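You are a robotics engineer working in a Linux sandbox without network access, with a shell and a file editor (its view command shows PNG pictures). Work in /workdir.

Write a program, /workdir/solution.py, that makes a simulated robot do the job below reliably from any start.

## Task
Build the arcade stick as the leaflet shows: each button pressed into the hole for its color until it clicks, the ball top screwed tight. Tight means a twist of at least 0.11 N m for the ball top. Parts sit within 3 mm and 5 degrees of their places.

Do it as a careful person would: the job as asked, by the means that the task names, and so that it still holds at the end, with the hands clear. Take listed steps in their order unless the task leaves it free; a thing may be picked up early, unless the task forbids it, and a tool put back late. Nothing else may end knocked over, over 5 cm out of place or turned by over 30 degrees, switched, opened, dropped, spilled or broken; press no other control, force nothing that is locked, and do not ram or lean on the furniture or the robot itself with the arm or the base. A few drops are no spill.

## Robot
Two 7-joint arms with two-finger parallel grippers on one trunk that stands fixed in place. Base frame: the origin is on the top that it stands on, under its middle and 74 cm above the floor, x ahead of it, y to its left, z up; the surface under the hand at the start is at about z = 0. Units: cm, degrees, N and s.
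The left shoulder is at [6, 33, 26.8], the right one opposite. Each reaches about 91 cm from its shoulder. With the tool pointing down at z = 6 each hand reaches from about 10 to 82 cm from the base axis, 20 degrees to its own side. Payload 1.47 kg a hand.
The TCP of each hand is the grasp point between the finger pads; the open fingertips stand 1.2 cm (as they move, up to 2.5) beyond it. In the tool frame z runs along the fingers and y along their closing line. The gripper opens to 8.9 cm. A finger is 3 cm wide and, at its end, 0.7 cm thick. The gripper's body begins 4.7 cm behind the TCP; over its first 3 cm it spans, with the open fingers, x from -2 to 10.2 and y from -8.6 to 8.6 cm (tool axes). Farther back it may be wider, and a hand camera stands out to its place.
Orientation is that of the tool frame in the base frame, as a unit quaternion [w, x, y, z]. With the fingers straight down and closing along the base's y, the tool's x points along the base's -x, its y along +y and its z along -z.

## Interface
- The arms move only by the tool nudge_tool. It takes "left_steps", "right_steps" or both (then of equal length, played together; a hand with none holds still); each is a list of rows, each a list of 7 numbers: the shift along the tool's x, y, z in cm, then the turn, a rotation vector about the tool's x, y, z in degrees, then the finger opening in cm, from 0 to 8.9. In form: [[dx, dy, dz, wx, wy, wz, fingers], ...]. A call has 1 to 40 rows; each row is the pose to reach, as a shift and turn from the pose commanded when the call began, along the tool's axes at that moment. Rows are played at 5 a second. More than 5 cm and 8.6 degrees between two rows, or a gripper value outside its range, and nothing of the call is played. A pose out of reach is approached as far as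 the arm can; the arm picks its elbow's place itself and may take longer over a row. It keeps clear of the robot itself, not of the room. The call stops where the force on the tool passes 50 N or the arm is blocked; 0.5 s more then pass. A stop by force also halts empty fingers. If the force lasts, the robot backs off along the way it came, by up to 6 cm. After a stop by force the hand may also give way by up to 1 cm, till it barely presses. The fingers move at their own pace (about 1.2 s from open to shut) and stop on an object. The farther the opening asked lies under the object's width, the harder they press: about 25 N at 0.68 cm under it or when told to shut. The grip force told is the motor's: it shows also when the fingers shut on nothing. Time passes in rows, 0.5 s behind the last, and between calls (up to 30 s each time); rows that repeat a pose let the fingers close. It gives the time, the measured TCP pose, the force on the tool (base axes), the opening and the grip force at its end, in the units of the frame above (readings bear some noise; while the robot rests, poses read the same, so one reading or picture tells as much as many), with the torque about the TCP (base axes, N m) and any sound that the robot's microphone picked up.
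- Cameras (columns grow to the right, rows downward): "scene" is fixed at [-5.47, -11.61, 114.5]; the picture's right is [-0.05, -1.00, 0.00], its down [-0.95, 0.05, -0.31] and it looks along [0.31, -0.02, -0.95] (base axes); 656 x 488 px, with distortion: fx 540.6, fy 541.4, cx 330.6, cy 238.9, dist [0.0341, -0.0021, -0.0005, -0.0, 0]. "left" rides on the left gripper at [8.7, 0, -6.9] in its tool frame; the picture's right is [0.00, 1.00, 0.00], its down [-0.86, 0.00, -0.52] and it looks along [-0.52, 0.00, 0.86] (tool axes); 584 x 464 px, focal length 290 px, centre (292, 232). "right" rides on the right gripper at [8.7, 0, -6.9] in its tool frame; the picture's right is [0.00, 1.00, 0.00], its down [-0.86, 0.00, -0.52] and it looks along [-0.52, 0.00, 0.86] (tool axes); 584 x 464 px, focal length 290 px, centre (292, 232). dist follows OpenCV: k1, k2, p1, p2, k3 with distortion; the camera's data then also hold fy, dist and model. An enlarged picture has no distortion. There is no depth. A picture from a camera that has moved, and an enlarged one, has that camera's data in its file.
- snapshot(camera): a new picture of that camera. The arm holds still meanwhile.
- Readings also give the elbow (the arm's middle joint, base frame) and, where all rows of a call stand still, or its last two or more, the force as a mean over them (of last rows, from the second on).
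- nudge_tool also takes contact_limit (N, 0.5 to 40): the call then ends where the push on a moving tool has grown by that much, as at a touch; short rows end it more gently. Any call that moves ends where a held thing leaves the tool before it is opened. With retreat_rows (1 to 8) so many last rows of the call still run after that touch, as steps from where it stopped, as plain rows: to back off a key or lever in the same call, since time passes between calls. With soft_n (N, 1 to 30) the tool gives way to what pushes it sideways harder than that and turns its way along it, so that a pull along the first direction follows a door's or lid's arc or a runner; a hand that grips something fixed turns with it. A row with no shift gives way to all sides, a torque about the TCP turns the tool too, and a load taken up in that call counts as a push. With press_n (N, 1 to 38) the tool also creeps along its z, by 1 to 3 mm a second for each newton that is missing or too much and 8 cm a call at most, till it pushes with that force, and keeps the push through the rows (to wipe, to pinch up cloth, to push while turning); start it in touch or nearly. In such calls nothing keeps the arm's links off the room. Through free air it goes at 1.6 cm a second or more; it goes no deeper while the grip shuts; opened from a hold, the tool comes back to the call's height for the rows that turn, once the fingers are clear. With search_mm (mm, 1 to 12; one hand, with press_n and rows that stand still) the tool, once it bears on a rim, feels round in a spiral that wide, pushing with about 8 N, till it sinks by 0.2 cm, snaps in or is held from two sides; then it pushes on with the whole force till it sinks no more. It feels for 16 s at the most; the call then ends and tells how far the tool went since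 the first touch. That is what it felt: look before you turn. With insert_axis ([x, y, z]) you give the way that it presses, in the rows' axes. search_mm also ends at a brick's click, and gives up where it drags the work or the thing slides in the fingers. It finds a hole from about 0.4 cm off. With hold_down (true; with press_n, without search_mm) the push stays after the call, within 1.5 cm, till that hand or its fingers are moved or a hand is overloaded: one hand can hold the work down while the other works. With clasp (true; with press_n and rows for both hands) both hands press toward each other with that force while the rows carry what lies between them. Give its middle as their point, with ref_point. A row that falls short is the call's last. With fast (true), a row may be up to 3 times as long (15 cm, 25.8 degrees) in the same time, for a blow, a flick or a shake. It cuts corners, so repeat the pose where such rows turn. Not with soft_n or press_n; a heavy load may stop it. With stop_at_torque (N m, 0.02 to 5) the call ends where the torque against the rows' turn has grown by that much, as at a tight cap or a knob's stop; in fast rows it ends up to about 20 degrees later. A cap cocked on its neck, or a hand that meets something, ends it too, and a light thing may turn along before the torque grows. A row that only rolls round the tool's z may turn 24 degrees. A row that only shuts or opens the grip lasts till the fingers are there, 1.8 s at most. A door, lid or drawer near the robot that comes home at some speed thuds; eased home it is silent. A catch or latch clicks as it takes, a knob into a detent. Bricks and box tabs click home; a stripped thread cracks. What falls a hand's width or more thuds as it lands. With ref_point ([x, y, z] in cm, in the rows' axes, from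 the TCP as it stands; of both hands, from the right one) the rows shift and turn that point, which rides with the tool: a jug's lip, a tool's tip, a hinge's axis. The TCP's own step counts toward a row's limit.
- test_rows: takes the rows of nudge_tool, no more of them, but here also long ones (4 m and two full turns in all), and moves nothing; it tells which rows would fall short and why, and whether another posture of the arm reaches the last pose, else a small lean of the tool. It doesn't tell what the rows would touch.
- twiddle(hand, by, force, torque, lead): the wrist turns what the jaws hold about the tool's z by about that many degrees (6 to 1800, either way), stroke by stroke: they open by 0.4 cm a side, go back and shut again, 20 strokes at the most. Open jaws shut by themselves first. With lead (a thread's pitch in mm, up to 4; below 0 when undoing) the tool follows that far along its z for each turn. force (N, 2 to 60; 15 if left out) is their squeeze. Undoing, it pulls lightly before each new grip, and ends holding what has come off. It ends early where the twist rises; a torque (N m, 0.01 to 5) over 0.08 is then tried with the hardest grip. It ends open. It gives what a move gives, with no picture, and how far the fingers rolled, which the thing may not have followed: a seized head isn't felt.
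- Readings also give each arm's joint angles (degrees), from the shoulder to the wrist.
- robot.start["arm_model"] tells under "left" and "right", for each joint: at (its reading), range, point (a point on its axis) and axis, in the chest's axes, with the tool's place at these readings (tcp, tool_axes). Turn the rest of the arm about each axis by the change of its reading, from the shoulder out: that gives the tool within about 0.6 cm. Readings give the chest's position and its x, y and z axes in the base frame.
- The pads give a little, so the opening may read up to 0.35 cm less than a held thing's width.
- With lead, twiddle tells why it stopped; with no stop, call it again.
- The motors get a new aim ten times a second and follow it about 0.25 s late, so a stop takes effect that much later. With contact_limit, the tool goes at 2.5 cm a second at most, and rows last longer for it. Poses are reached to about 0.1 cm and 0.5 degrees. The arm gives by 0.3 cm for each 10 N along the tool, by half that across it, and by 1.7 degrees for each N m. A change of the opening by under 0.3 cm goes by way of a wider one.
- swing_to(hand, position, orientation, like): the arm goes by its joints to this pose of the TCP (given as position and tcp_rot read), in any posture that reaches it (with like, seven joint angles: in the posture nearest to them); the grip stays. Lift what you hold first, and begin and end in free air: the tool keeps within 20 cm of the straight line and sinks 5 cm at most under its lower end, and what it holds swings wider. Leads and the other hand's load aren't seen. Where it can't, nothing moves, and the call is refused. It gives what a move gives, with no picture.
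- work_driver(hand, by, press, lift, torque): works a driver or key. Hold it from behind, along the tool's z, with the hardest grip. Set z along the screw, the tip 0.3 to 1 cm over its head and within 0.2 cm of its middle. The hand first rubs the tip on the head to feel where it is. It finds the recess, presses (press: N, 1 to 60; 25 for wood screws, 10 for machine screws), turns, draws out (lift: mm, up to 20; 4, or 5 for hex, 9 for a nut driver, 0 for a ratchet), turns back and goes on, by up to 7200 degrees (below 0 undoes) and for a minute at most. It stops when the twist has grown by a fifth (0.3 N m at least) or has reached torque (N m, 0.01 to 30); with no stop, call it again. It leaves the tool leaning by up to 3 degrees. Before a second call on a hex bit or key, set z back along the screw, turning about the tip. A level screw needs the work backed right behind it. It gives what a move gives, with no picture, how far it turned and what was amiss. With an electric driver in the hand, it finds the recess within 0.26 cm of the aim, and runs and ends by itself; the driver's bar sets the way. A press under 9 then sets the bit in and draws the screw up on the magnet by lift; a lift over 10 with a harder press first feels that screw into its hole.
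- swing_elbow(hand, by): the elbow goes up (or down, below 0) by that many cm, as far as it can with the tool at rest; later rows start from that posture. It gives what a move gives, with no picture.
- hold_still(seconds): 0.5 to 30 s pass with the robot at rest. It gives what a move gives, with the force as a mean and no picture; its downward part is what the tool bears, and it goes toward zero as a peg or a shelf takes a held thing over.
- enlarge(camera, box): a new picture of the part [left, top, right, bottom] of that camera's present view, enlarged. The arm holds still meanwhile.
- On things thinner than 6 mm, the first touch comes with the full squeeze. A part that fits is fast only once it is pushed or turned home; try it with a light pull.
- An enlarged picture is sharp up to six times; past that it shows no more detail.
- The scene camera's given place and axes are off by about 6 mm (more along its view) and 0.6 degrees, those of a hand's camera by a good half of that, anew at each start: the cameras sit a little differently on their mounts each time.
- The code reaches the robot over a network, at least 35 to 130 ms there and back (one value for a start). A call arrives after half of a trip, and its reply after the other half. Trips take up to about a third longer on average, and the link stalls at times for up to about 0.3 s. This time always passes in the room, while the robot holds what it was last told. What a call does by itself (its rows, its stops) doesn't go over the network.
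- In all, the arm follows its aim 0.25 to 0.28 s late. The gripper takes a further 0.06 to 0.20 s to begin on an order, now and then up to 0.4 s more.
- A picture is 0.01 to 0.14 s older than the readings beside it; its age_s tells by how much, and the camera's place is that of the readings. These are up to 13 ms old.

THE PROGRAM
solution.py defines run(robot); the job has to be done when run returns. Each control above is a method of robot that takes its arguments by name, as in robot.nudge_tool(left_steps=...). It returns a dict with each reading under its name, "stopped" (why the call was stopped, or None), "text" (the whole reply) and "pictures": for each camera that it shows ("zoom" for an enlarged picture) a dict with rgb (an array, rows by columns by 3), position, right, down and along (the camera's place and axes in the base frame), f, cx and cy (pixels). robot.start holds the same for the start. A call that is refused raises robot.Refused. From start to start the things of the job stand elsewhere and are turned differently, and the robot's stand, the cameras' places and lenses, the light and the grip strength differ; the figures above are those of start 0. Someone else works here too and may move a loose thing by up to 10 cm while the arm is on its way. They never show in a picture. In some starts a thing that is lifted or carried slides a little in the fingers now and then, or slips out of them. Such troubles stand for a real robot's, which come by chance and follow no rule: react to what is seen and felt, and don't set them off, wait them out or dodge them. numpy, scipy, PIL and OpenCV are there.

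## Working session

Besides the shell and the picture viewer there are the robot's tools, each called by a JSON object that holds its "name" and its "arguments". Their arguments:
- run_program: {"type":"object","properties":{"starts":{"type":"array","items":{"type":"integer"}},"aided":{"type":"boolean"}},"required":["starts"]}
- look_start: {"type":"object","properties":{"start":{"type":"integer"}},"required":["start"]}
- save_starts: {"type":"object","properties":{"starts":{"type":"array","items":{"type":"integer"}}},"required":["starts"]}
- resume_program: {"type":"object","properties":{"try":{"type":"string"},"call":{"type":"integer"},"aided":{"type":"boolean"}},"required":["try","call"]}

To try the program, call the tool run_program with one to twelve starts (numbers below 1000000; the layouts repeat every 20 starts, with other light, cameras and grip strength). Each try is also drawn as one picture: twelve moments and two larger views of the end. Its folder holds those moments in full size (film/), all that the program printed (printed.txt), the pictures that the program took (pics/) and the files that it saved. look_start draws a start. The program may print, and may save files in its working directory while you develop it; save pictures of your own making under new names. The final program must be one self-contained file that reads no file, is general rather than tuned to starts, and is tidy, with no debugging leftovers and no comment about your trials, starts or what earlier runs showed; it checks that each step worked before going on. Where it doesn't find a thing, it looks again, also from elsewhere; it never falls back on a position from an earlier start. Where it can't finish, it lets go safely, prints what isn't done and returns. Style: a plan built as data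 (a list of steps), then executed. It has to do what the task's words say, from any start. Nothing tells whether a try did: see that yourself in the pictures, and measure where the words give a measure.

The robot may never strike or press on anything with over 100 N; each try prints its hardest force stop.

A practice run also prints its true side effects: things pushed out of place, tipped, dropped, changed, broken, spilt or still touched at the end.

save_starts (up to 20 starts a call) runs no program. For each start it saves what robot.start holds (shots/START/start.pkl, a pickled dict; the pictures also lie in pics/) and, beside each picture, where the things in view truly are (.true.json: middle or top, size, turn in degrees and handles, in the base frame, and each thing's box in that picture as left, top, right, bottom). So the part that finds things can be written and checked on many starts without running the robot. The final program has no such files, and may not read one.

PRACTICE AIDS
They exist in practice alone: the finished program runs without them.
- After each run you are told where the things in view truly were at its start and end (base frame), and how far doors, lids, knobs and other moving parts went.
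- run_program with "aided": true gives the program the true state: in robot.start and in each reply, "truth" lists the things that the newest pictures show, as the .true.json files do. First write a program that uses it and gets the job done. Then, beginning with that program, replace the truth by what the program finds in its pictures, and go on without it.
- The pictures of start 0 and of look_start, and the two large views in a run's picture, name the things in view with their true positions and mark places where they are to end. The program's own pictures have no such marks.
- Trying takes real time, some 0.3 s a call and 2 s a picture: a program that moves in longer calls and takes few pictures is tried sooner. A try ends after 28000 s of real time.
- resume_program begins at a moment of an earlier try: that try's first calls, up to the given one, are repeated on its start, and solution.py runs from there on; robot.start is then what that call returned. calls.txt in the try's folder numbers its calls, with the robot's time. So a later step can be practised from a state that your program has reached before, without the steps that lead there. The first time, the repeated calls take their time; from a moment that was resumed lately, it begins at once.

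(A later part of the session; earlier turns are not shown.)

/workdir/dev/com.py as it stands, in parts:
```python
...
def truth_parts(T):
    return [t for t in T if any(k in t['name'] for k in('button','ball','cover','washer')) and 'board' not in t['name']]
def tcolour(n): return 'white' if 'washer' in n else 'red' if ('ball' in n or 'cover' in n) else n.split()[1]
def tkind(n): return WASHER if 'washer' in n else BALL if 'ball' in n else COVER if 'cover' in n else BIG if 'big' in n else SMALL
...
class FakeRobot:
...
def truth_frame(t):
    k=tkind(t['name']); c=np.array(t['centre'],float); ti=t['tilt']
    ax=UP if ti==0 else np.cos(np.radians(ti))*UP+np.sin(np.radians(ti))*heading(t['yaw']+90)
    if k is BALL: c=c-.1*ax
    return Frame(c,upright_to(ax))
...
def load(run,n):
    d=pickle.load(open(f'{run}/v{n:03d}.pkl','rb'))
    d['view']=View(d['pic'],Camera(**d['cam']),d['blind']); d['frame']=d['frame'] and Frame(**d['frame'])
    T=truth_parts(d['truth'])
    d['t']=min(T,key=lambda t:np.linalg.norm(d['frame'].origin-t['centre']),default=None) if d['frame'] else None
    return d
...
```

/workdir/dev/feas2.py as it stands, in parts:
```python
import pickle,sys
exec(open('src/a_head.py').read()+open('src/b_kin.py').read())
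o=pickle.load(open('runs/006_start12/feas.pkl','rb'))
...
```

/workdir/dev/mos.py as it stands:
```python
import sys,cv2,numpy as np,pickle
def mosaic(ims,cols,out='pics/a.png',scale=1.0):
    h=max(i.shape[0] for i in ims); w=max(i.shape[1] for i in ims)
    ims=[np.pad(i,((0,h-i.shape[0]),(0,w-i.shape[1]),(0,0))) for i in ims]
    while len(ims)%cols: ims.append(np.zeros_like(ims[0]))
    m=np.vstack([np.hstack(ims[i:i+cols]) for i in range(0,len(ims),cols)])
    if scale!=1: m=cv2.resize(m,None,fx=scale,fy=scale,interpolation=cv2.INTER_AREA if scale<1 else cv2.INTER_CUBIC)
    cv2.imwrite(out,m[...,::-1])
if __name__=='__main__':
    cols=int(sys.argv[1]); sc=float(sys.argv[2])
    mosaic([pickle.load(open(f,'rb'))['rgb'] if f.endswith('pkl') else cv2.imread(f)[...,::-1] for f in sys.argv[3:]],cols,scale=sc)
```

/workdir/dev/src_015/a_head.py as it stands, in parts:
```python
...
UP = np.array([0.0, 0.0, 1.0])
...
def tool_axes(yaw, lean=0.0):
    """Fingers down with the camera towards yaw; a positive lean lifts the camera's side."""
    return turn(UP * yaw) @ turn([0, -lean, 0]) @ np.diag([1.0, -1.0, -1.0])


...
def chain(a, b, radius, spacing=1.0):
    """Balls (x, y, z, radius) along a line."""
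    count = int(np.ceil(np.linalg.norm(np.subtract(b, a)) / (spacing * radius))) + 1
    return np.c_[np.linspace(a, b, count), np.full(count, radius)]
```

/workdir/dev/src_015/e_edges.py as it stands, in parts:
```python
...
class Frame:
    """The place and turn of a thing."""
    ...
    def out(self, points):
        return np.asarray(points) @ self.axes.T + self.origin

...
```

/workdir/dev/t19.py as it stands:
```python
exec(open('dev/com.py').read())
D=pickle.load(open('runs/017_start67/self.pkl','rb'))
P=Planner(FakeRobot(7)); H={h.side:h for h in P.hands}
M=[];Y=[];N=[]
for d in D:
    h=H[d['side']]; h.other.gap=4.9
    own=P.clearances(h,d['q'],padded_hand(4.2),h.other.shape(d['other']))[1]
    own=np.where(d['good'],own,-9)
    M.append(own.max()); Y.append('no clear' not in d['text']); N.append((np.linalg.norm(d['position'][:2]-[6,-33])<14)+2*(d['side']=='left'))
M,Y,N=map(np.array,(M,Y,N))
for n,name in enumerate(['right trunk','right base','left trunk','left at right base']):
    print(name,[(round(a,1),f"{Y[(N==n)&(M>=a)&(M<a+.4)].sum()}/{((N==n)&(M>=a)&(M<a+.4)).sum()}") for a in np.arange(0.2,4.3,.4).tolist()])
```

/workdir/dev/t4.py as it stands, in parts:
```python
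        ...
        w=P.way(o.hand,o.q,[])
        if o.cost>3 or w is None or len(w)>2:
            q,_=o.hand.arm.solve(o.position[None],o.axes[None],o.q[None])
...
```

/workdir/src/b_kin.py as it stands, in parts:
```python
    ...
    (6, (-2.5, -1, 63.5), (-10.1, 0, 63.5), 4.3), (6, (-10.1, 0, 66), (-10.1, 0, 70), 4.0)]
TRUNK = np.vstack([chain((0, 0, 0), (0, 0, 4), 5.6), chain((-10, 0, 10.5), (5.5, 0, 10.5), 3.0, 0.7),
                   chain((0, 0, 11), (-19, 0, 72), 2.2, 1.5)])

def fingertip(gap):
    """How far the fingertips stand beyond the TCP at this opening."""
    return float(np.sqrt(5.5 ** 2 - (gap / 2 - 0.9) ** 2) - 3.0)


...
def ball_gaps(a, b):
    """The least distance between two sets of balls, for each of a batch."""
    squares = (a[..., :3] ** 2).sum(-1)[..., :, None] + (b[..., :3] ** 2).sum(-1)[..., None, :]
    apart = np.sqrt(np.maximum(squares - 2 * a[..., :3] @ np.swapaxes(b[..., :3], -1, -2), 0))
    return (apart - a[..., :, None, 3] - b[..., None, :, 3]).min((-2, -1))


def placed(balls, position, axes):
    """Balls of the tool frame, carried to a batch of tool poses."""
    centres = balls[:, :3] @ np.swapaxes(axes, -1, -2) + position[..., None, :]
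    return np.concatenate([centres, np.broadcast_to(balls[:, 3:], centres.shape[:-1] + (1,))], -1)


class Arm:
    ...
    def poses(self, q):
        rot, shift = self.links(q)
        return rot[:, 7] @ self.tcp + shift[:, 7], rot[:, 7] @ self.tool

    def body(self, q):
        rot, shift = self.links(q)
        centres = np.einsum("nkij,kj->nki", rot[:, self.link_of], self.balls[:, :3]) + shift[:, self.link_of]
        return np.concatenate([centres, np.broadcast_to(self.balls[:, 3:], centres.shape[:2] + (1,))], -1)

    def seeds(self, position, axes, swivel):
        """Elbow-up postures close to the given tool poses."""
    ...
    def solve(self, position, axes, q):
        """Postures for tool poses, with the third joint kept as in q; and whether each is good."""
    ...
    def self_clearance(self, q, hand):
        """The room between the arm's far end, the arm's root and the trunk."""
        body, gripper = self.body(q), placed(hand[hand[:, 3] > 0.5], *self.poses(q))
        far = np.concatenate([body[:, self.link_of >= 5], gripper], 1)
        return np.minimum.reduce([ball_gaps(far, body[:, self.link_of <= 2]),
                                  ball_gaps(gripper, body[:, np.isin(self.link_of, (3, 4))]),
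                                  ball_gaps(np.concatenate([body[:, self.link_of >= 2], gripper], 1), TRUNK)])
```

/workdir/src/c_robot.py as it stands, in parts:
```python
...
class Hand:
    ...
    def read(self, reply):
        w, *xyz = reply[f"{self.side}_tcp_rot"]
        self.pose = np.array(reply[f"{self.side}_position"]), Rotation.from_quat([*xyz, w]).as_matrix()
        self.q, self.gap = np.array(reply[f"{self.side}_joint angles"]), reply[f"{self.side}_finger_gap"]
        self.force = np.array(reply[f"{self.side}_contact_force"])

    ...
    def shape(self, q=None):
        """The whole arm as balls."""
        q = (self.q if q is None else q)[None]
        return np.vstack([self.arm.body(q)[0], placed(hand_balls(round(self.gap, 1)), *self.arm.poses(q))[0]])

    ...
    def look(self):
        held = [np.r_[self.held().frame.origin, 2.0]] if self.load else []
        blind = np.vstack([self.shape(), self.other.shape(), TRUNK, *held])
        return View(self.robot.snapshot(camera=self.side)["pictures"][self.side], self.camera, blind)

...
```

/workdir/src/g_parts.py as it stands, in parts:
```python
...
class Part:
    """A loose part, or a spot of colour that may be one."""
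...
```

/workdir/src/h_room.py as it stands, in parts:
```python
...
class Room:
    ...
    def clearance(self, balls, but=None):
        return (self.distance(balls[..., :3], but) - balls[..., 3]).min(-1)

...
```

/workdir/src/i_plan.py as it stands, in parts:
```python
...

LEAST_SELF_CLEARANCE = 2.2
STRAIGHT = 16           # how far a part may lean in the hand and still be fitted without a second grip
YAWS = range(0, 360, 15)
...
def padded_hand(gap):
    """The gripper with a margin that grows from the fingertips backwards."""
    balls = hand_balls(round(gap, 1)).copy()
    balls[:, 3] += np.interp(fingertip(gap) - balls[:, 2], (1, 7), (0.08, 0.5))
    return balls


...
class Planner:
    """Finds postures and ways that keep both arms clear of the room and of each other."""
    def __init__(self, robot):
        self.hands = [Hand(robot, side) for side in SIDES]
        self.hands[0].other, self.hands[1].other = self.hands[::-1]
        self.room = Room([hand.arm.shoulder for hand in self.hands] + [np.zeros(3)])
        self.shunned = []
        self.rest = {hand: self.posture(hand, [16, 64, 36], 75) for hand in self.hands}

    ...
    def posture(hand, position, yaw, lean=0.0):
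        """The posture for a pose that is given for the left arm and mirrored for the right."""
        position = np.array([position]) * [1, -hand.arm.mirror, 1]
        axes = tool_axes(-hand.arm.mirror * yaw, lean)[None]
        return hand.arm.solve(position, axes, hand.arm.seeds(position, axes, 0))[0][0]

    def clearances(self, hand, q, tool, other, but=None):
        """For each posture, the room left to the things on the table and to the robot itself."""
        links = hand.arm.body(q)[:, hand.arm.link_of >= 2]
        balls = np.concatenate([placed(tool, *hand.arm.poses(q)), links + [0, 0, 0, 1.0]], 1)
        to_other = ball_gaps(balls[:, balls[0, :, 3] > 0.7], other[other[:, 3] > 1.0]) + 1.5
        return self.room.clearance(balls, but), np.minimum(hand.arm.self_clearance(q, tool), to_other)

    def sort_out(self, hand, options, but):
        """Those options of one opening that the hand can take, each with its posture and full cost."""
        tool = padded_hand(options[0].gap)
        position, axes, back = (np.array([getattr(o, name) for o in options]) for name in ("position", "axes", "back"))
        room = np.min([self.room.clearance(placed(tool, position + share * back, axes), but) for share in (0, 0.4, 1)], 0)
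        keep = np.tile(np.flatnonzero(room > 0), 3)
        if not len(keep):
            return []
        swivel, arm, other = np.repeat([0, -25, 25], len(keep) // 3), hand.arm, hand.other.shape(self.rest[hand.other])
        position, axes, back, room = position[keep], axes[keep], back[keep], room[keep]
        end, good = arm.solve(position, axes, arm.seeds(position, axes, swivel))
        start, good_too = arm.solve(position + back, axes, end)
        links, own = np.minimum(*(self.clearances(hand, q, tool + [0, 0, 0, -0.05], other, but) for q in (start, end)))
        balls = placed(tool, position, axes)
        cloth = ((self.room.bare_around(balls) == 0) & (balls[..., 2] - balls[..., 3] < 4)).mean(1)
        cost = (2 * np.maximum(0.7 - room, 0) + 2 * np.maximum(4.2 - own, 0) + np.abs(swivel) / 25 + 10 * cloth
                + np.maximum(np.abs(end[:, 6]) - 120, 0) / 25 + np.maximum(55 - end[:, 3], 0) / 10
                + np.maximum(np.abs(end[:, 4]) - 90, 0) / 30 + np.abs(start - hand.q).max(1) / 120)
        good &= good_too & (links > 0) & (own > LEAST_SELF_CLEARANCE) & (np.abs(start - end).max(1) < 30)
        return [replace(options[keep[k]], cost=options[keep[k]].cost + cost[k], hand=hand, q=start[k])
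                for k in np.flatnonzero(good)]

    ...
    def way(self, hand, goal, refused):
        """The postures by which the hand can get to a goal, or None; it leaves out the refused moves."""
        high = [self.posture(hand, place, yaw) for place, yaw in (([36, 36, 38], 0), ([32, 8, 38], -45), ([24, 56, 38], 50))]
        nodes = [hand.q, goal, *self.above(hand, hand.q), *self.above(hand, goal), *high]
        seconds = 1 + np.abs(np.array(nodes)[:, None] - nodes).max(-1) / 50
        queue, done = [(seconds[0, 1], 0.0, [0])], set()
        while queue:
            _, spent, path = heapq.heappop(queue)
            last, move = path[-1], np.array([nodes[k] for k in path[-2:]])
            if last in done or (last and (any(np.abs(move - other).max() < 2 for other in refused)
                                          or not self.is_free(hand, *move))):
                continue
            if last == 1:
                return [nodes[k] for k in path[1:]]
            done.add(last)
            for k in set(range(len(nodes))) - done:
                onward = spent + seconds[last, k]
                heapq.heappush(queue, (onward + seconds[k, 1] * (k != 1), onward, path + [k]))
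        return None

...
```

```bash
cd /workdir && python - <<'EOF'
s=open('src/i_plan.py').read()
s=s.replace("""        links = hand.arm.body(q)[:, hand.arm.link_of >= 2]
        balls = np.concatenate([placed(tool, *hand.arm.poses(q)), links + [0, 0, 0, 1.0]], 1)
        to_other = ball_gaps(balls[:, balls[0, :, 3] > 0.7], other[other[:, 3] > 1.0]) + 1.5
        return self.room.clearance(balls, but), np.minimum(hand.arm.self_clearance(q, tool), to_other)
""","""        balls = np.concatenate([placed(tool, *hand.arm.poses(q)), hand.arm.body(q)[:, hand.arm.link_of >= 2]], 1)
        own = np.minimum(hand.arm.self_clearance(q, tool), ball_gaps(balls[:, balls[0, :, 3] > 0.7], other[other[:, 3] > 1.0]))
        balls[:, len(tool):, 3] += 1.0
        return self.room.clearance(balls, but), own
""")
open('src/i_plan.py','w').write(s)
EOF
python dev/t19.py
cat > dev/t20.py <<'EOF'
exec(open('dev/com.py').read())
L=pickle.load(open('dev/layouts.pkl','rb'))
P=Planner(FakeRobot())
for h in P.hands: h.q=P.rest[h]
T=L[7]; c=[t for t in T if 'case' in t['name']][0]['centre']; R=P.room
R.case=Frame(np.r_[c[:2],0],np.eye(3)); R.leaflet=Frame(np.array([c[0]+17.5,c[1],0]),np.eye(3)); R.boards=[Frame(R.case.out([0,s,0]),np.eye(3)) for s in(28,-28)]; R.bare+=9
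R.parts=[Part(tcolour(t['name']),truth_frame(t),3,tkind(t['name'])) for t in truth_parts(T)]
p=min(R.parts,key=lambda p:np.linalg.norm(p.frame.origin[:2]-[16.4,-30.2])); kind=p.kind
base=P.hands[1].arm.body(P.rest[P.hands[1]][None])[0][P.hands[1].arm.link_of<=1]
res=[]
for play in (1.5,0.8):
  tool=padded_hand(kind.width+play)
  for aside in (0,-.6,.6,-1.1,1.1):
    for bite in (0.9,0.3):
        YL=list(itertools.product(range(0,360,5),range(-60,61,5)))
        A=np.array([tool_axes(*k) for k in YL]); pos=p.frame.origin+kind.grip*UP+A@np.array([aside,0,bite-fingertip(kind.width)])
        B=placed(tool,pos,A); room=R.clearance(B,p); own=ball_gaps(B[:,tool[:,3]>0.5],base)
        for k in np.flatnonzero((room>-0.2)&(own>2.0)): res.append((min(room[k],own[k]-2.3),*YL[k],play,aside,bite,room[k],own[k],pos[k],A[k]))
res.sort(key=lambda r:-r[0]); print(len(res))
seen=set()
for r in res:
    key=(r[1]//20,r[2]//15)
    if key in seen: continue
    seen.add(key); out=[]
    for h in P.hands:
        sw=np.array([0,-25,25,-50,50]); P3,A3=np.tile(r[8],(5,1)),np.tile(r[9],(5,1,1))
        q,g=h.arm.solve(P3,A3,h.arm.seeds(P3,A3,sw)); rm,own=P.clearances(h,q,padded_hand(kind.width+r[3]),h.other.shape(P.rest[h.other]),p)
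        out.append(np.where(g,own,-9).round(1))
    print(np.array(r[:8]),*out)
EOF
python dev/t20.py
```

```text
right trunk [(0.2, '22/24'), (0.6, '16/16'), (1.0, '13/16'), (1.4, '11/11'), (1.8, '18/18'), (2.2, '10/10'), (2.6, '13/13'), (3.0, '5/5'), (3.4, '4/4'), (3.8, '1/1'), (4.2, '1/1')]
right base [(0.2, '1/30'), (0.6, '2/32'), (1.0, '2/30'), (1.4, '7/44'), (1.8, '22/33'), (2.2, '31/39'), (2.6, '41/41'), (3.0, '30/30'), (3.4, '22/22'), (3.8, '26/26'), (4.2, '6/6')]
left trunk [(0.2, '17/18'), (0.6, '16/19'), (1.0, '23/23'), (1.4, '18/19'), (1.8, '12/13'), (2.2, '9/9'), (2.6, '8/8'), (3.0, '6/6'), (3.4, '4/4'), (3.8, '1/1'), (4.2, '2/2')]
left at right base [(0.2, '1/42'), (0.6, '2/37'), (1.0, '6/37'), (1.4, '11/31'), (1.8, '14/22'), (2.2, '23/26'), (2.6, '21/23'), (3.0, '8/9'), (3.4, '8/8'), (3.8, '4/4'), (4.2, '2/2')]
327
[  0.56  15.   -10.     1.5    1.1    0.3    0.68   2.86] [ 0.1 -0.1  0.1 -0.7  0.1] [-9. -9. -9. -9. -9.]
[  0.51 355.   -15.     1.5    0.6    0.3    0.51   3.11] [ 1.3  0.9  1.3 -0.1  1.3] [-9. -9. -9. -9. -9.]
[  0.49  20.   -10.     0.8    1.1    0.3    0.54   2.79] [ 0.1 -0.   0.1 -0.7  0.1] [-9. -9. -9. -9. -9.]
[  0.19  40.   -15.     0.8    0.     0.3    0.34   2.49] [0.6 0.6 0.6 0.4 0.6] [-9. -9. -9. -9. -9.]
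[  0.05  10.   -20.     1.5   -1.1    0.3    0.05   2.38] [1.3 1.3 1.3 0.9 1.3] [-9. -9. -9. -9. -9.]
[  0.05  20.   -20.     1.5   -1.1    0.3    0.05   2.62] [1.3 1.3 1.3 1.2 1.3] [-9. -9. -9. -9. -9.]
[ -0.01 170.    40.     1.5    0.6    0.3   -0.01   2.37] [2.4 2.4 2.4 2.4 2.4] [-9.   2.4 -9.   2.4 -9. ]
[ -0.01 175.    45.     1.5    1.1    0.3   -0.01   2.49] [2.5 2.5 2.5 2.5 2.5] [-9. -9. -9. -9. -9.]
[ -0.01 180.    45.     1.5    1.1    0.3   -0.01   2.76] [2.8 2.8 2.8 2.8 2.8] [-9. -9. -9. -9. -9.]
[ -0.03 180.    40.     1.5    0.6    0.3   -0.01   2.27] [2.3 2.3 2.3 2.3 2.3] [-9.  -9.  -9.   2.3 -9. ]
[ -0.05 335.   -15.     0.8    1.1    0.3   -0.05   2.62] [ 1.2  0.1  1.5 -0.8  1.5] [-9. -9. -9. -9. -9.]
[ -0.18 330.   -20.     0.8    0.6    0.3   -0.17   2.12] [2.1 1.3 2.1 0.4 2.1] [-9. -9. -9. -9. -9.]
[ -0.21 355.   -20.     0.8   -0.6    0.3   -0.12   2.09] [1.7 1.6 1.7 0.8 1.7] [-9. -9. -9. -9. -9.]
[ -0.25  40.   -20.     0.8   -0.6    0.3   -0.12   2.05] [1.5 1.5 1.5 1.5 1.5] [-9. -9. -9. -9. -9.]
```

```bash
cd /workdir && cat >> dev/t20.py <<'EOF'
print(P.rest[P.hands[1]],P.hands[1].arm.limits.T)
h=P.hands[0]
for r in res[:400]:
    if tuple(r[1:6]) not in ((355,-15,1.5,.6,.3),(15,-10,1.5,1.1,.3),(0,-10,1.5,.6,.3),(40,-15,.8,0,.3),(0,-10,1.5,1.1,.3),(0,-10,1.5,.6,.9)): continue
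    P3,A3=r[8][None],r[9][None]
    q,g=h.arm.solve(P3,A3,h.arm.seeds(P3,A3,0)); out=[]
    for q1 in (-72,-100,-115,-130,-150):
        o=P.rest[h.other].copy(); o[0]=q1
        out.append(P.clearances(h,q,padded_hand(kind.width+r[3]),h.other.shape(o),p)[1][0])
    print(np.array(r[:8]),q,np.array(out))
EOF
python dev/t20.py | tail -9
python - <<'EOF'
import cv2,sys
sys.path.insert(0,'dev')
from mos import mosaic
mosaic([cv2.imread(f'shots/{n}/pics/000_right.png')[...,::-1] for n in range(20)],5,scale=0.45)
EOF
```

```text
[ -0.25  40.   -20.     0.8   -0.6    0.3   -0.12   2.05] [1.5 1.5 1.5 1.5 1.5] [-9. -9. -9. -9. -9.]
[-72.14 -29.11   0.   122.48  -0.01  86.64   2.86] [[-175. -116. -175.   -3. -175.  -95. -175.]
 [ 175.  118.  175.  181.  175.  178.  175.]]
[  0.56  15.   -10.     1.5    1.1    0.3    0.68   2.86] [[76.44 45.29  0.   83.   12.7  52.13 83.57]] [0.14 0.37 0.9  2.05 2.86]
[  0.51 355.   -15.     1.5    0.6    0.3    0.51   3.11] [[75.18 50.67  0.   72.87 15.92 62.57 62.04]] [1.3  1.66 2.15 2.87 3.11]
[  0.39   0.   -10.     1.5    1.1    0.3    1.26   2.69] [[76.4  48.08  0.   77.49 11.57 57.33 69.88]] [0.12 0.07 0.56 1.47 2.69]
[  0.19  40.   -15.     0.8    0.     0.3    0.34   2.49] [[ 76.88  40.99   0.    92.25  20.32  41.67 102.22]] [0.55 1.53 2.41 2.49 2.49]
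[ -0.1   0.  -10.    1.5   0.6   0.3   1.5   2.2] [[76.83 47.75  0.   77.94 11.61 57.14 70.26]] [-0.38 -0.41  0.1   1.04  2.2 ]
[ -0.16   0.   -10.     1.5    0.6    0.9    0.91   2.14] [[76.93 48.25  0.   78.1  11.71 56.48 70.2 ]] [-0.41 -0.4   0.31  1.23  2.14]
```

View /workdir/pics/a.png

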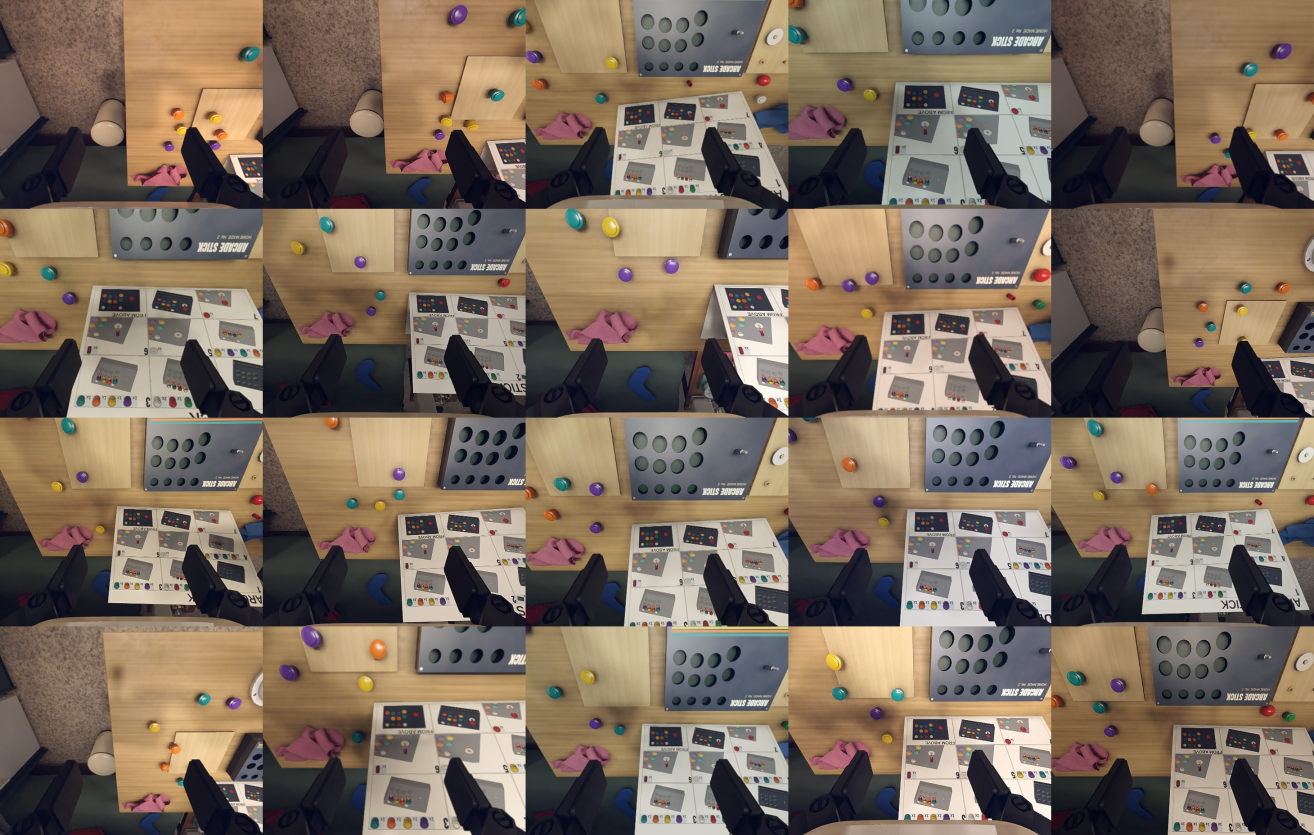

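```bash
cd /workdir && python - <<'EOF'
exec(open('dev/com.py').read())
best=[]
for f in glob.glob('runs/01[456]*/pics/*_[lr]*.json'):
    d=json.load(open(f))
    if 'along' in d and '/000' not in f: best.append((d['along'][0]+0.3*d['along'][2]*-1,f,d['position'],d['along']))
best.sort()
L=[b for b in best if b[2][1]>15][:2]+[b for b in best if b[2][1]<-15][:2]
for b in L: print(b[1],np.array(b[2]),np.array(b[3]))
mosaic([cv2.imread(b[1][:-5]+'.png')[...,::-1] for b in L],2,scale=1)
EOF
```

```text
runs/016_start65/pics/674_left.json [37.09 20.8   6.63] [-1.   -0.   -0.06]
runs/015_start0/pics/701_left.json [44.21 26.4   6.72] [-1.    0.   -0.07]
runs/016_start72/pics/828_right.json [ 50.82 -21.63   7.69] [-1.   -0.   -0.07]
runs/016_start72/pics/668_right.json [ 46.19 -21.37   9.8 ] [-0.88 -0.02 -0.48]
```

View /workdir/pics/a.png

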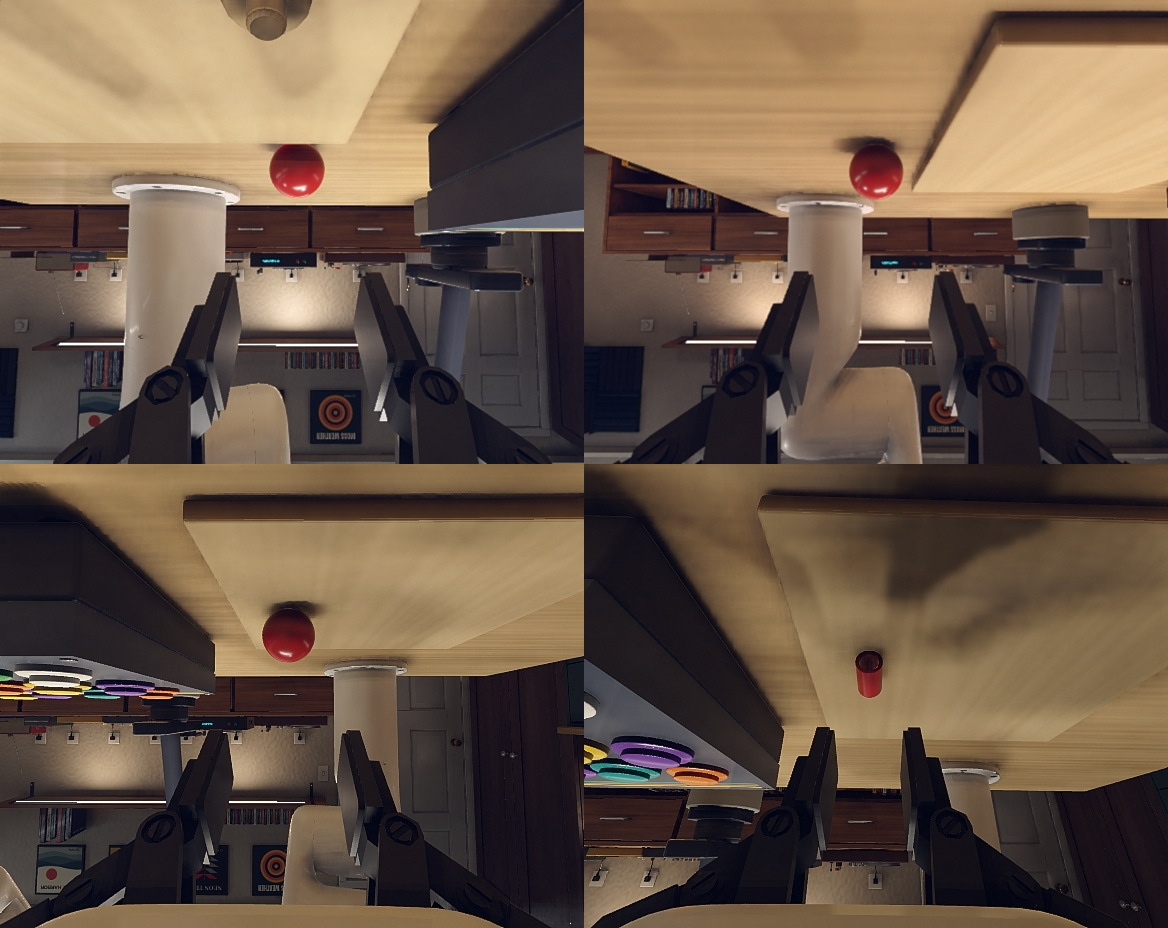

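```bash
cd /workdir && python - <<'EOF'
s=open('src/i_plan.py').read()
s=s.replace("self.rest = {hand: self.posture(hand, [16, 64, 36], 75) for hand in self.hands}",
"self.rest = {hand: self.posture(hand, REST, 150) for hand in self.hands}")
s=s.replace("LEAST_SELF_CLEARANCE = 2.2\n","""LEAST_SELF_CLEARANCE = 2.3
REST = (-28, 53, 34)    # an idle arm points backwards, which turns its shoulder away from the work
""")
s=s.replace("(([36, 36, 38], 0), ([32, 8, 38], -45), ([24, 56, 38], 50))]","(([36, 36, 38], 0), ([32, 8, 38], -45), ([20, 62, 38], 65))]")
s=s.replace("""        room = np.min([self.room.clearance(placed(tool, position + share * back, axes), but) for share in (0, 0.4, 1)], 0)
        keep = np.tile(np.flatnonzero(room > 0), 3)
""","""        along = np.array([placed(tool, position + share * back, axes) for share in (0, 0.4, 1)])
        room = self.room.clearance(along, but).min(0)
        keep = np.tile(np.flatnonzero((room > 0) & (ball_gaps(along, self.columns).min(0) > LEAST_SELF_CLEARANCE)), 3)
""")
s=s.replace("""        self.shunned = []
""","""        self.columns = np.vstack([hand.arm.balls[hand.arm.link_of <= 1] for hand in self.hands])
        self.shunned = []
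""")
open('src/i_plan.py','w').write(s)
s=open('src/b_kin.py').read()
s=s.replace("gripper], 1), TRUNK)])","gripper], 1), TRUNK) + 0.8])")
open('src/b_kin.py','w').write(s)
EOF
python dev/t4.py 7 8 10 1 5; python - <<'EOF'
exec(open('/workdir/dev/com.py').read())
P=Planner(FakeRobot()); print([P.rest[h] for h in P.hands])
EOF
```

```text
7 dust washer [31.5  1.5  1.9] 0 left c2.1 lean 0 stand 0 x0.0 own14.3 [ 51.   2.   0. 141.  -0.  36.   6.] 3 1.4 0.2
7 shaft cover [45.  -1.6  1.3] 0 right c1.6 lean 0 stand 0 x0.0 own18.0 [ 39.  18.   0. 121.  -0.  42.  -6.] 3 1.2 0.2
7 big button [ 16.4 -30.2   1.4] 0 left c7.8 lean -10 stand -10 x-1.1 own2.6 [76. 45.  0. 76. 11. 62. 71.] 3 2.8 0.3
7 big button [ 12.2 -49.2   1.4] 0 right c3.1 lean -10 stand -10 x-0.0 own6.1 [-50. -43. -25. 174. -19.  58.  19.] 1 1.2 0.0
7 small button [44.4  6.9  1.4] 0 left c1.5 lean 0 stand 0 x0.0 own16.6 [ 34.  12.   0. 129.   0.  39.  34.] 3 1.0 0.2
7 small button [44.8 -6.4  1.4] 0 left c1.8 lean 0 stand 0 x0.0 own19.9 [  45.   26.    0.  108.    0.   47. -105.] 3 0.6 0.3
7 small button [11.4 10.4  1.4] 0 left c1.9 lean 0 stand 0 x0.0 own4.5 [ 77. -35.   0. 174.  -0.  41.  92.] 3 1.0 0.2
7 small button [16.1 20.2  1.4] 0 right c1.9 lean 0 stand 0 x0.0 own5.0 [ 79.  24.   0. 111.  -0.  45.   4.] 3 0.9 0.1
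8 shaft cover [45.1 16.3  1.3] 0 left c1.4 lean 0 stand 0 x0.0 own15.1 [ 23.   6.   0. 137.  -0.  37. -82.] 3 0.9 0.1
8 big button [  9.3 -17.6   1.4] 0 left c2.0 lean 0 stand 0 x0.0 own4.4 [ 86.  18.   0. 119.   0.  42.  41.] 3 1.0 0.2
8 big button [ 16.1 -30.1   1.4] 0 left c7.6 lean -20 stand -20 x0.0 own3.4 [74. 42.  0. 82. 24. 58. 75.] 3 3.1 0.3
8 big button [ 18.2 -42.8   1.4] 0 right c4.9 lean -20 stand -20 x-0.0 own6.0 [-56. -36.   0. 174.  13.  60.  26.] 1 9.1 0.0
8 small button [18.1 32.3  1.4] 0 right c4.7 lean -10 stand -10 x-0.0 own3.0 [76. 50.  0. 67. 11. 66. 71.] 3 1.6 0.3
8 small button [ 9.2 21.8  1.4] 0 right c5.8 lean -10 stand -10 x-0.0 own2.5 [ 84.  21.   0. 117.  13.  36. 119.] 3 2.5 0.5
10 big button [ 11.2 -42.6   1.4] 0 right c6.4 lean -30 stand -30 x-0.0 own4.4 [-69. -27.   0. 169.   3.  68.   4.] 1 3.6 0.0
10 big button [ 15.7 -28.5   1.4] 0 left c7.7 lean -10 stand -10 x-1.1 own2.6 [77. 36.  0. 93. 13. 49. 99.] 3 3.3 0.4
10 big button [ 17.2 -19.7   1.4] 0 left c1.9 lean 0 stand 0 x0.0 own4.7 [ 78.  24.   0. 111.   0.  45.  63.] 3 0.7 0.2
10 small button [24.1 31.2  1.4] 0 right c1.9 lean 0 stand 0 x0.0 own4.7 [74. 48.  0. 70. -0. 61. -1.] 3 1.3 0.2
10 small button [17.8 23.4  1.4] 0 right c1.9 lean 0 stand 0 x0.0 own4.5 [ 78.  30.   0. 101.  -0.  49.  78.] 3 1.0 0.3
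10 small button [10.4  5.9  1.4] 0 left c6.9 lean -20 stand -20 x-0.0 own3.7 [ 70. -30.   0. 174.  36.  32.  85.] 3 14.6 0.2
10 small button [ 16.1 -10.6   1.4] 0 right c1.8 lean 0 stand 0 x0.0 own4.8 [ 66. -31.   0. 172.  -0.  39.  21.] 3 1.3 0.2
1 dust washer [26.5  6.5  1.9] 0 left c2.1 lean 0 stand 0 x0.0 own11.4 [ 52. -10.   0. 155.  -0.  35.   7.] 3 1.3 0.2
1 shaft cover [38.3 12.7  0.7] 90 left c11.0 lean -30 stand 60 x1.1 own18.2 [ 25.  20.   0. 117.  12.  71.  17.] 2 0.9 0.0
1 ball top [12.4  1.5  1.6] 0 left c9.2 lean 50 stand 50 x-0.0 own4.0 [ 22.  23.   0. 163. -94. -49.  -7.] None 9.7 0.7
1 big button [  8.8 -24.6   1.4] 0 right c10.3 lean -30 stand -30 x-0.0 own2.8 [ 74. -33.   0. 173.  -1.  70.  -1.] 3 6.0 0.2
1 big button [  8.4 -44.7   1.4] 0 right c6.2 lean -30 stand -30 x0.0 own4.2 [-100.  -28.    0.  170.   11.   67.   13.] 1 4.3 0.0
1 big button [ 27.8 -56.1   1.6] 83 right c6.6 lean -23 stand 60 x-0.0 own14.4 [-57.   4.   0. 140.  16.  57.  25.] 1 0.6 0.0
1 small button [ 8.4 11.2  1.4] 0 right c2.0 lean 0 stand 0 x0.0 own4.2 [ 87.   8.   0. 134.  -0.  38.  57.] 3 1.1 0.2
1 small button [12.8 -6.3  1.4] 0 right c4.5 lean -10 stand -10 x0.0 own3.7 [ 69. -22.   0. 165.  16.  39.  71.] 3 2.1 0.2
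5 ball top [18.9 20.7  1.6] 0 right c1.9 lean 0 stand 0 x0.0 own6.4 [ 76.  26.   0. 108.  -0.  46.  76.] 3 0.6 0.2
5 big button [ 26.5 -41.1   1.6] 83 right c8.7 lean -33 stand 50 x0.0 own5.9 [ 36. -37. -25. 177. -57.  61. -40.] 2 0.5 0.0
5 big button [16.3 -6.1  1.4] 0 right c1.8 lean 0 stand 0 x0.0 own4.9 [ 69. -20.   0. 164.  -0.  36.  54.] 3 1.3 0.2
5 big button [ 10.8 -24.6   1.4] 0 left c9.2 lean -20 stand -20 x0.0 own2.6 [ 83.  22.   0. 119.  29.  25. 118.] 3 4.7 0.5
5 small button [11.9 10.5  1.4] 0 left c1.9 lean 0 stand 0 x0.0 own4.3 [ 75. -35.   0. 174.  -0.  41.   0.] 3 1.2 0.2
5 small button [13.9 27.6  1.4] 0 right c9.7 lean -20 stand -20 x-0.6 own3.0 [ 77.  29.   0. 107.  29.  37. 100.] 3 5.3 0.5
[array([-149.53,  -16.32,    0.  ,  115.34,   -0.  ,   80.98,    0.46]), array([-149.55,  -16.31,    0.  ,  115.34,   -0.01,   80.98,    0.45])]
```

```bash
cd /workdir && python - <<'EOF'
s=open('src/i_plan.py').read()
s=s.replace("REST = (-28, 53, 34) ","REST = (-42, 61, 34) ")
s=s.replace("self.columns = np.vstack([hand.arm.balls[hand.arm.link_of <= 1] for hand in self.hands])","self.columns = np.vstack([TRUNK] + [hand.arm.balls[hand.arm.link_of <= 1] for hand in self.hands])")
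s=s.replace("([20, 62, 38], 65))]","([16, 68, 38], 75))]")
open('src/i_plan.py','w').write(s)
s=open('src/b_kin.py').read()
s=s.replace("gripper], 1), TRUNK) + 0.8])","gripper], 1), TRUNK)])")
s=s.replace("""TRUNK = np.vstack([chain((0, 0, 0), (0, 0, 4), 5.6), chain((-10, 0, 10.5), (5.5, 0, 10.5), 3.0, 0.7),
                   chain((0, 0, 11), (-19, 0, 72), 2.2, 1.5)])""","""TRUNK = np.vstack([chain((0, 0, 0), (0, 0, 4), 4.9), chain((-10, 0, 10.5), (5.5, 0, 10.5), 2.3, 0.9),
                   chain((0, 0, 11), (-19, 0, 72), 1.8, 1.8)])""")
open('src/b_kin.py','w').write(s)
s=open('src/c_robot.py').read()
s=s.replace("self.other.shape(), TRUNK, *held])","self.other.shape(), TRUNK + [0, 0, 0, 0.7], *held])")
open('src/c_robot.py','w').write(s)
s=open('dev/t4.py').read()
s=s.replace("if o.cost>3 or w is None or len(w)>2:","if o.cost>4.5 or w is None or len(w)>3:")
open('dev/t4.py','w').write(s)
EOF
python dev/t19.py; python dev/t4.py 7 8 10 1 5 11 16 18 0 2 3; python - <<'EOF'
exec(open('/workdir/dev/com.py').read())
P=Planner(FakeRobot()); print([P.rest[h] for h in P.hands])
EOF
```

```text
right trunk [(0.2, '0/1'), (0.6, '5/6'), (1.0, '26/29'), (1.4, '15/15'), (1.8, '16/16'), (2.2, '16/16'), (2.6, '11/11'), (3.0, '8/8'), (3.4, '12/12'), (3.8, '1/1'), (4.2, '5/5')]
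right base [(0.2, '1/29'), (0.6, '1/32'), (1.0, '1/29'), (1.4, '7/44'), (1.8, '22/33'), (2.2, '32/40'), (2.6, '39/39'), (3.0, '32/32'), (3.4, '22/22'), (3.8, '26/26'), (4.2, '7/7')]
left trunk [(0.2, '0/1'), (0.6, '4/5'), (1.0, '22/23'), (1.4, '13/15'), (1.8, '22/22'), (2.2, '22/22'), (2.6, '8/9'), (3.0, '9/9'), (3.4, '5/5'), (3.8, '6/6'), (4.2, '2/2')]
left at right base [(0.2, '1/42'), (0.6, '2/36'), (1.0, '6/38'), (1.4, '9/28'), (1.8, '16/25'), (2.2, '23/26'), (2.6, '20/22'), (3.0, '9/10'), (3.4, '8/8'), (3.8, '4/4'), (4.2, '2/2')]
7 big button [ 16.4 -30.2   1.4] 0 left c7.8 lean -10 stand -10 x-1.1 own2.6 [76. 45.  0. 76. 11. 62. 71.] 4 3.3 0.3
8 big button [  9.3 -17.6   1.4] 0 left c2.0 lean 0 stand 0 x0.0 own4.4 [ 86.  18.   0. 119.   0.  42.  41.] 4 1.5 0.4
8 big button [ 16.1 -30.1   1.4] 0 left c7.6 lean -20 stand -20 x0.0 own3.4 [74. 42.  0. 82. 24. 58. 75.] 4 3.7 0.4
8 big button [ 18.2 -42.8   1.4] 0 right c5.0 lean -20 stand -20 x-0.0 own6.0 [-56. -36.   0. 174.  13.  60.  26.] 2 9.2 0.1
8 small button [18.1 32.3  1.4] 0 right c4.7 lean -10 stand -10 x-0.0 own3.0 [76. 50.  0. 67. 11. 66. 71.] 4 1.8 0.3
8 small button [ 9.2 21.8  1.4] 0 right c5.8 lean -10 stand -10 x-0.0 own2.5 [ 84.  21.   0. 117.  13.  36. 119.] 4 3.2 0.4
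10 big button [ 11.2 -42.6   1.4] 0 right c6.5 lean -30 stand -30 x0.0 own4.3 [-61. -27.   0. 169.  -0.  68.  -0.] 2 4.1 0.1
10 big button [ 15.7 -28.5   1.4] 0 left c7.7 lean -10 stand -10 x-1.1 own2.6 [77. 36.  0. 93. 13. 49. 99.] 4 3.8 0.5
10 small button [24.1 31.2  1.4] 0 right c1.9 lean 0 stand 0 x0.0 own4.7 [74. 48.  0. 70. -0. 61. -1.] 4 1.2 0.3
10 small button [17.8 23.4  1.4] 0 right c1.9 lean 0 stand 0 x0.0 own4.5 [ 78.  30.   0. 101.  -0.  49.  78.] 4 1.0 0.3
10 small button [10.4  5.9  1.4] 0 left c7.1 lean -20 stand -20 x-0.0 own3.6 [ 70. -30.   0. 174.  36.  32.  85.] 3 4.4 0.2
1 shaft cover [38.3 12.7  0.7] 90 left c11.0 lean -30 stand 60 x1.1 own18.2 [ 25.  20.   0. 117.  12.  71.  17.] 3 1.0 0.2
1 ball top [12.4  1.5  1.6] 0 left c9.4 lean 50 stand 50 x-0.0 own3.9 [ 22.  23.   0. 163. -94. -49.  -7.] None 3.8 0.5
1 big button [  8.8 -24.6   1.4] 0 right c10.3 lean -30 stand -30 x-0.0 own2.8 [ 74. -33.   0. 173.  -1.  70.  -1.] 3 6.8 0.1
1 big button [  8.4 -44.7   1.4] 0 right c6.5 lean -30 stand -30 x-0.0 own5.5 [-77. -24.   0. 167.  -1.  67.  -1.] 1 4.8 0.0
1 big button [ 27.8 -56.1   1.6] 83 right c6.6 lean -23 stand 60 x-0.0 own14.4 [-57.   4.   0. 140.  16.  57.  25.] 2 0.6 0.0
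1 small button [12.8 -6.3  1.4] 0 right c4.7 lean -10 stand -10 x0.0 own3.6 [ 69. -22.   0. 165.  16.  39.  71.] 3 1.8 0.2
5 big button [ 26.5 -41.1   1.6] 83 right c8.7 lean -33 stand 50 x0.0 own5.9 [ 36. -37. -25. 177. -57.  61. -40.] 2 0.6 0.0
5 big button [ 10.8 -24.6   1.4] 0 left c9.2 lean -20 stand -20 x0.0 own2.6 [ 83.  22.   0. 119.  29.  25. 118.] 4 6.0 0.4
5 small button [13.9 27.6  1.4] 0 right c9.7 lean -20 stand -20 x-0.6 own3.0 [ 77.  29.   0. 107.  29.  37. 100.] 4 6.0 0.4
11 shaft cover [23.3 34.6  1.3] 0 right c1.9 lean 0 stand 0 x0.0 own4.6 [76. 57.  0. 54. -0. 68.  1.] 4 1.2 0.3
11 big button [ 17.7 -40.9   1.4] 0 right c5.1 lean -20 stand -20 x0.0 own6.4 [-33. -34.   0. 172.  -1.  62.  -2.] 2 5.3 0.0
11 big button [ 10.3 -41.6   1.4] 0 right c8.1 lean -30 stand -30 x-0.0 own3.4 [-70. -31.   0. 172.   3.  69.   3.] 2 3.7 0.0
11 small button [11.7 25.9  1.4] 0 left c10.4 lean -30 stand -30 x-0.0 own2.7 [ 56. -32.   0. 172.  -2.  70.  -2.] 3 7.1 0.1
16 ball top [52.28 47.67  1.64] 55 left c5.7 lean 45 stand -10 x-0.0 own15.3 [ -28.   10.    0.  142.   97.   33. -138.] 2 0.4 0.2
16 small button [14.8 38.2  1.4] 0 left c9.0 lean -30 stand -30 x-0.0 own3.0 [-39. -29.   0. 171.   3.  69.   4.] 2 4.6 0.1
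18 big button [9.6 3.4 1.4] 0 left c9.3 lean -30 stand -30 x0.0 own3.3 [ 68. -23.   0. 171.  57.  33.  63.] 3 5.4 0.2
18 small button [15.9 36.3  1.4] 0 left c9.6 lean -30 stand -30 x-0.0 own3.3 [-17. -28.   0. 170.  -1.  68.  -1.] 2 6.3 0.0
18 small button [44.7 44.7  1.3] 83 left c10.4 lean -23 stand 60 x1.1 own13.1 [-22.  -2.   0. 152.  49.  24.  83.] 2 0.8 0.1
0 shaft cover [ 5.9 14.5  1.3] 0 right c2.0 lean 0 stand 0 x0.0 own4.6 [ 90.  14.   0. 127.  -0.  40. -30.] 4 1.7 0.4
0 ball top [26.  26.4  1.6] 0 right c1.8 lean 0 stand 0 x0.0 own6.9 [71. 40.  0. 86. -0. 54. -4.] 4 1.0 0.3
0 big button [  7.1 -44.9   1.4] 0 right c6.5 lean -30 stand -30 x0.0 own6.1 [-87. -24.   0. 167.   1.  67.   2.] 1 5.3 0.0
0 small button [38.6  2.3  1.3] 83 left c17.5 lean 7 stand 90 x0.0 own14.9 [ 38.   5.   0. 141.  30.  28. -16.] 3 2.3 0.2
0 small button [19.  29.8  1.4] 0 right c2.5 lean -10 stand -10 x-0.0 own4.2 [75. 45.  0. 76. 11. 62. 69.] 4 1.0 0.3
2 big button [ 15.2 -39.3   1.4] 0 right c6.7 lean -30 stand -30 x-0.0 own4.2 [-40. -26.   0. 169.   3.  68.   3.] 2 3.6 0.1
2 small button [ 5.5 12.2  1.4] 0 right c2.0 lean 0 stand 0 x0.0 own4.6 [ 91.  10.   0. 132.  -0.  39.  46.] 4 0.8 0.4
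3 small button [16.3 28.6  1.4] 0 right c6.4 lean -20 stand -20 x0.0 own4.0 [74. 35.  0. 95. 27. 48. 86.] 4 2.9 0.3
3 small button [19.  15.3  1.3] 83 left c10.0 lean -13 stand 70 x0.0 own5.1 [ 67. -34.   0. 175. -19.  43. -63.] 3 0.5 0.1
[array([-149.74,   16.25,    0.  ,   77.95,   -0.  ,   85.79,    0.25]), array([-149.75,   16.28,    0.  ,   77.92,   -0.  ,   85.81,    0.24])]
```

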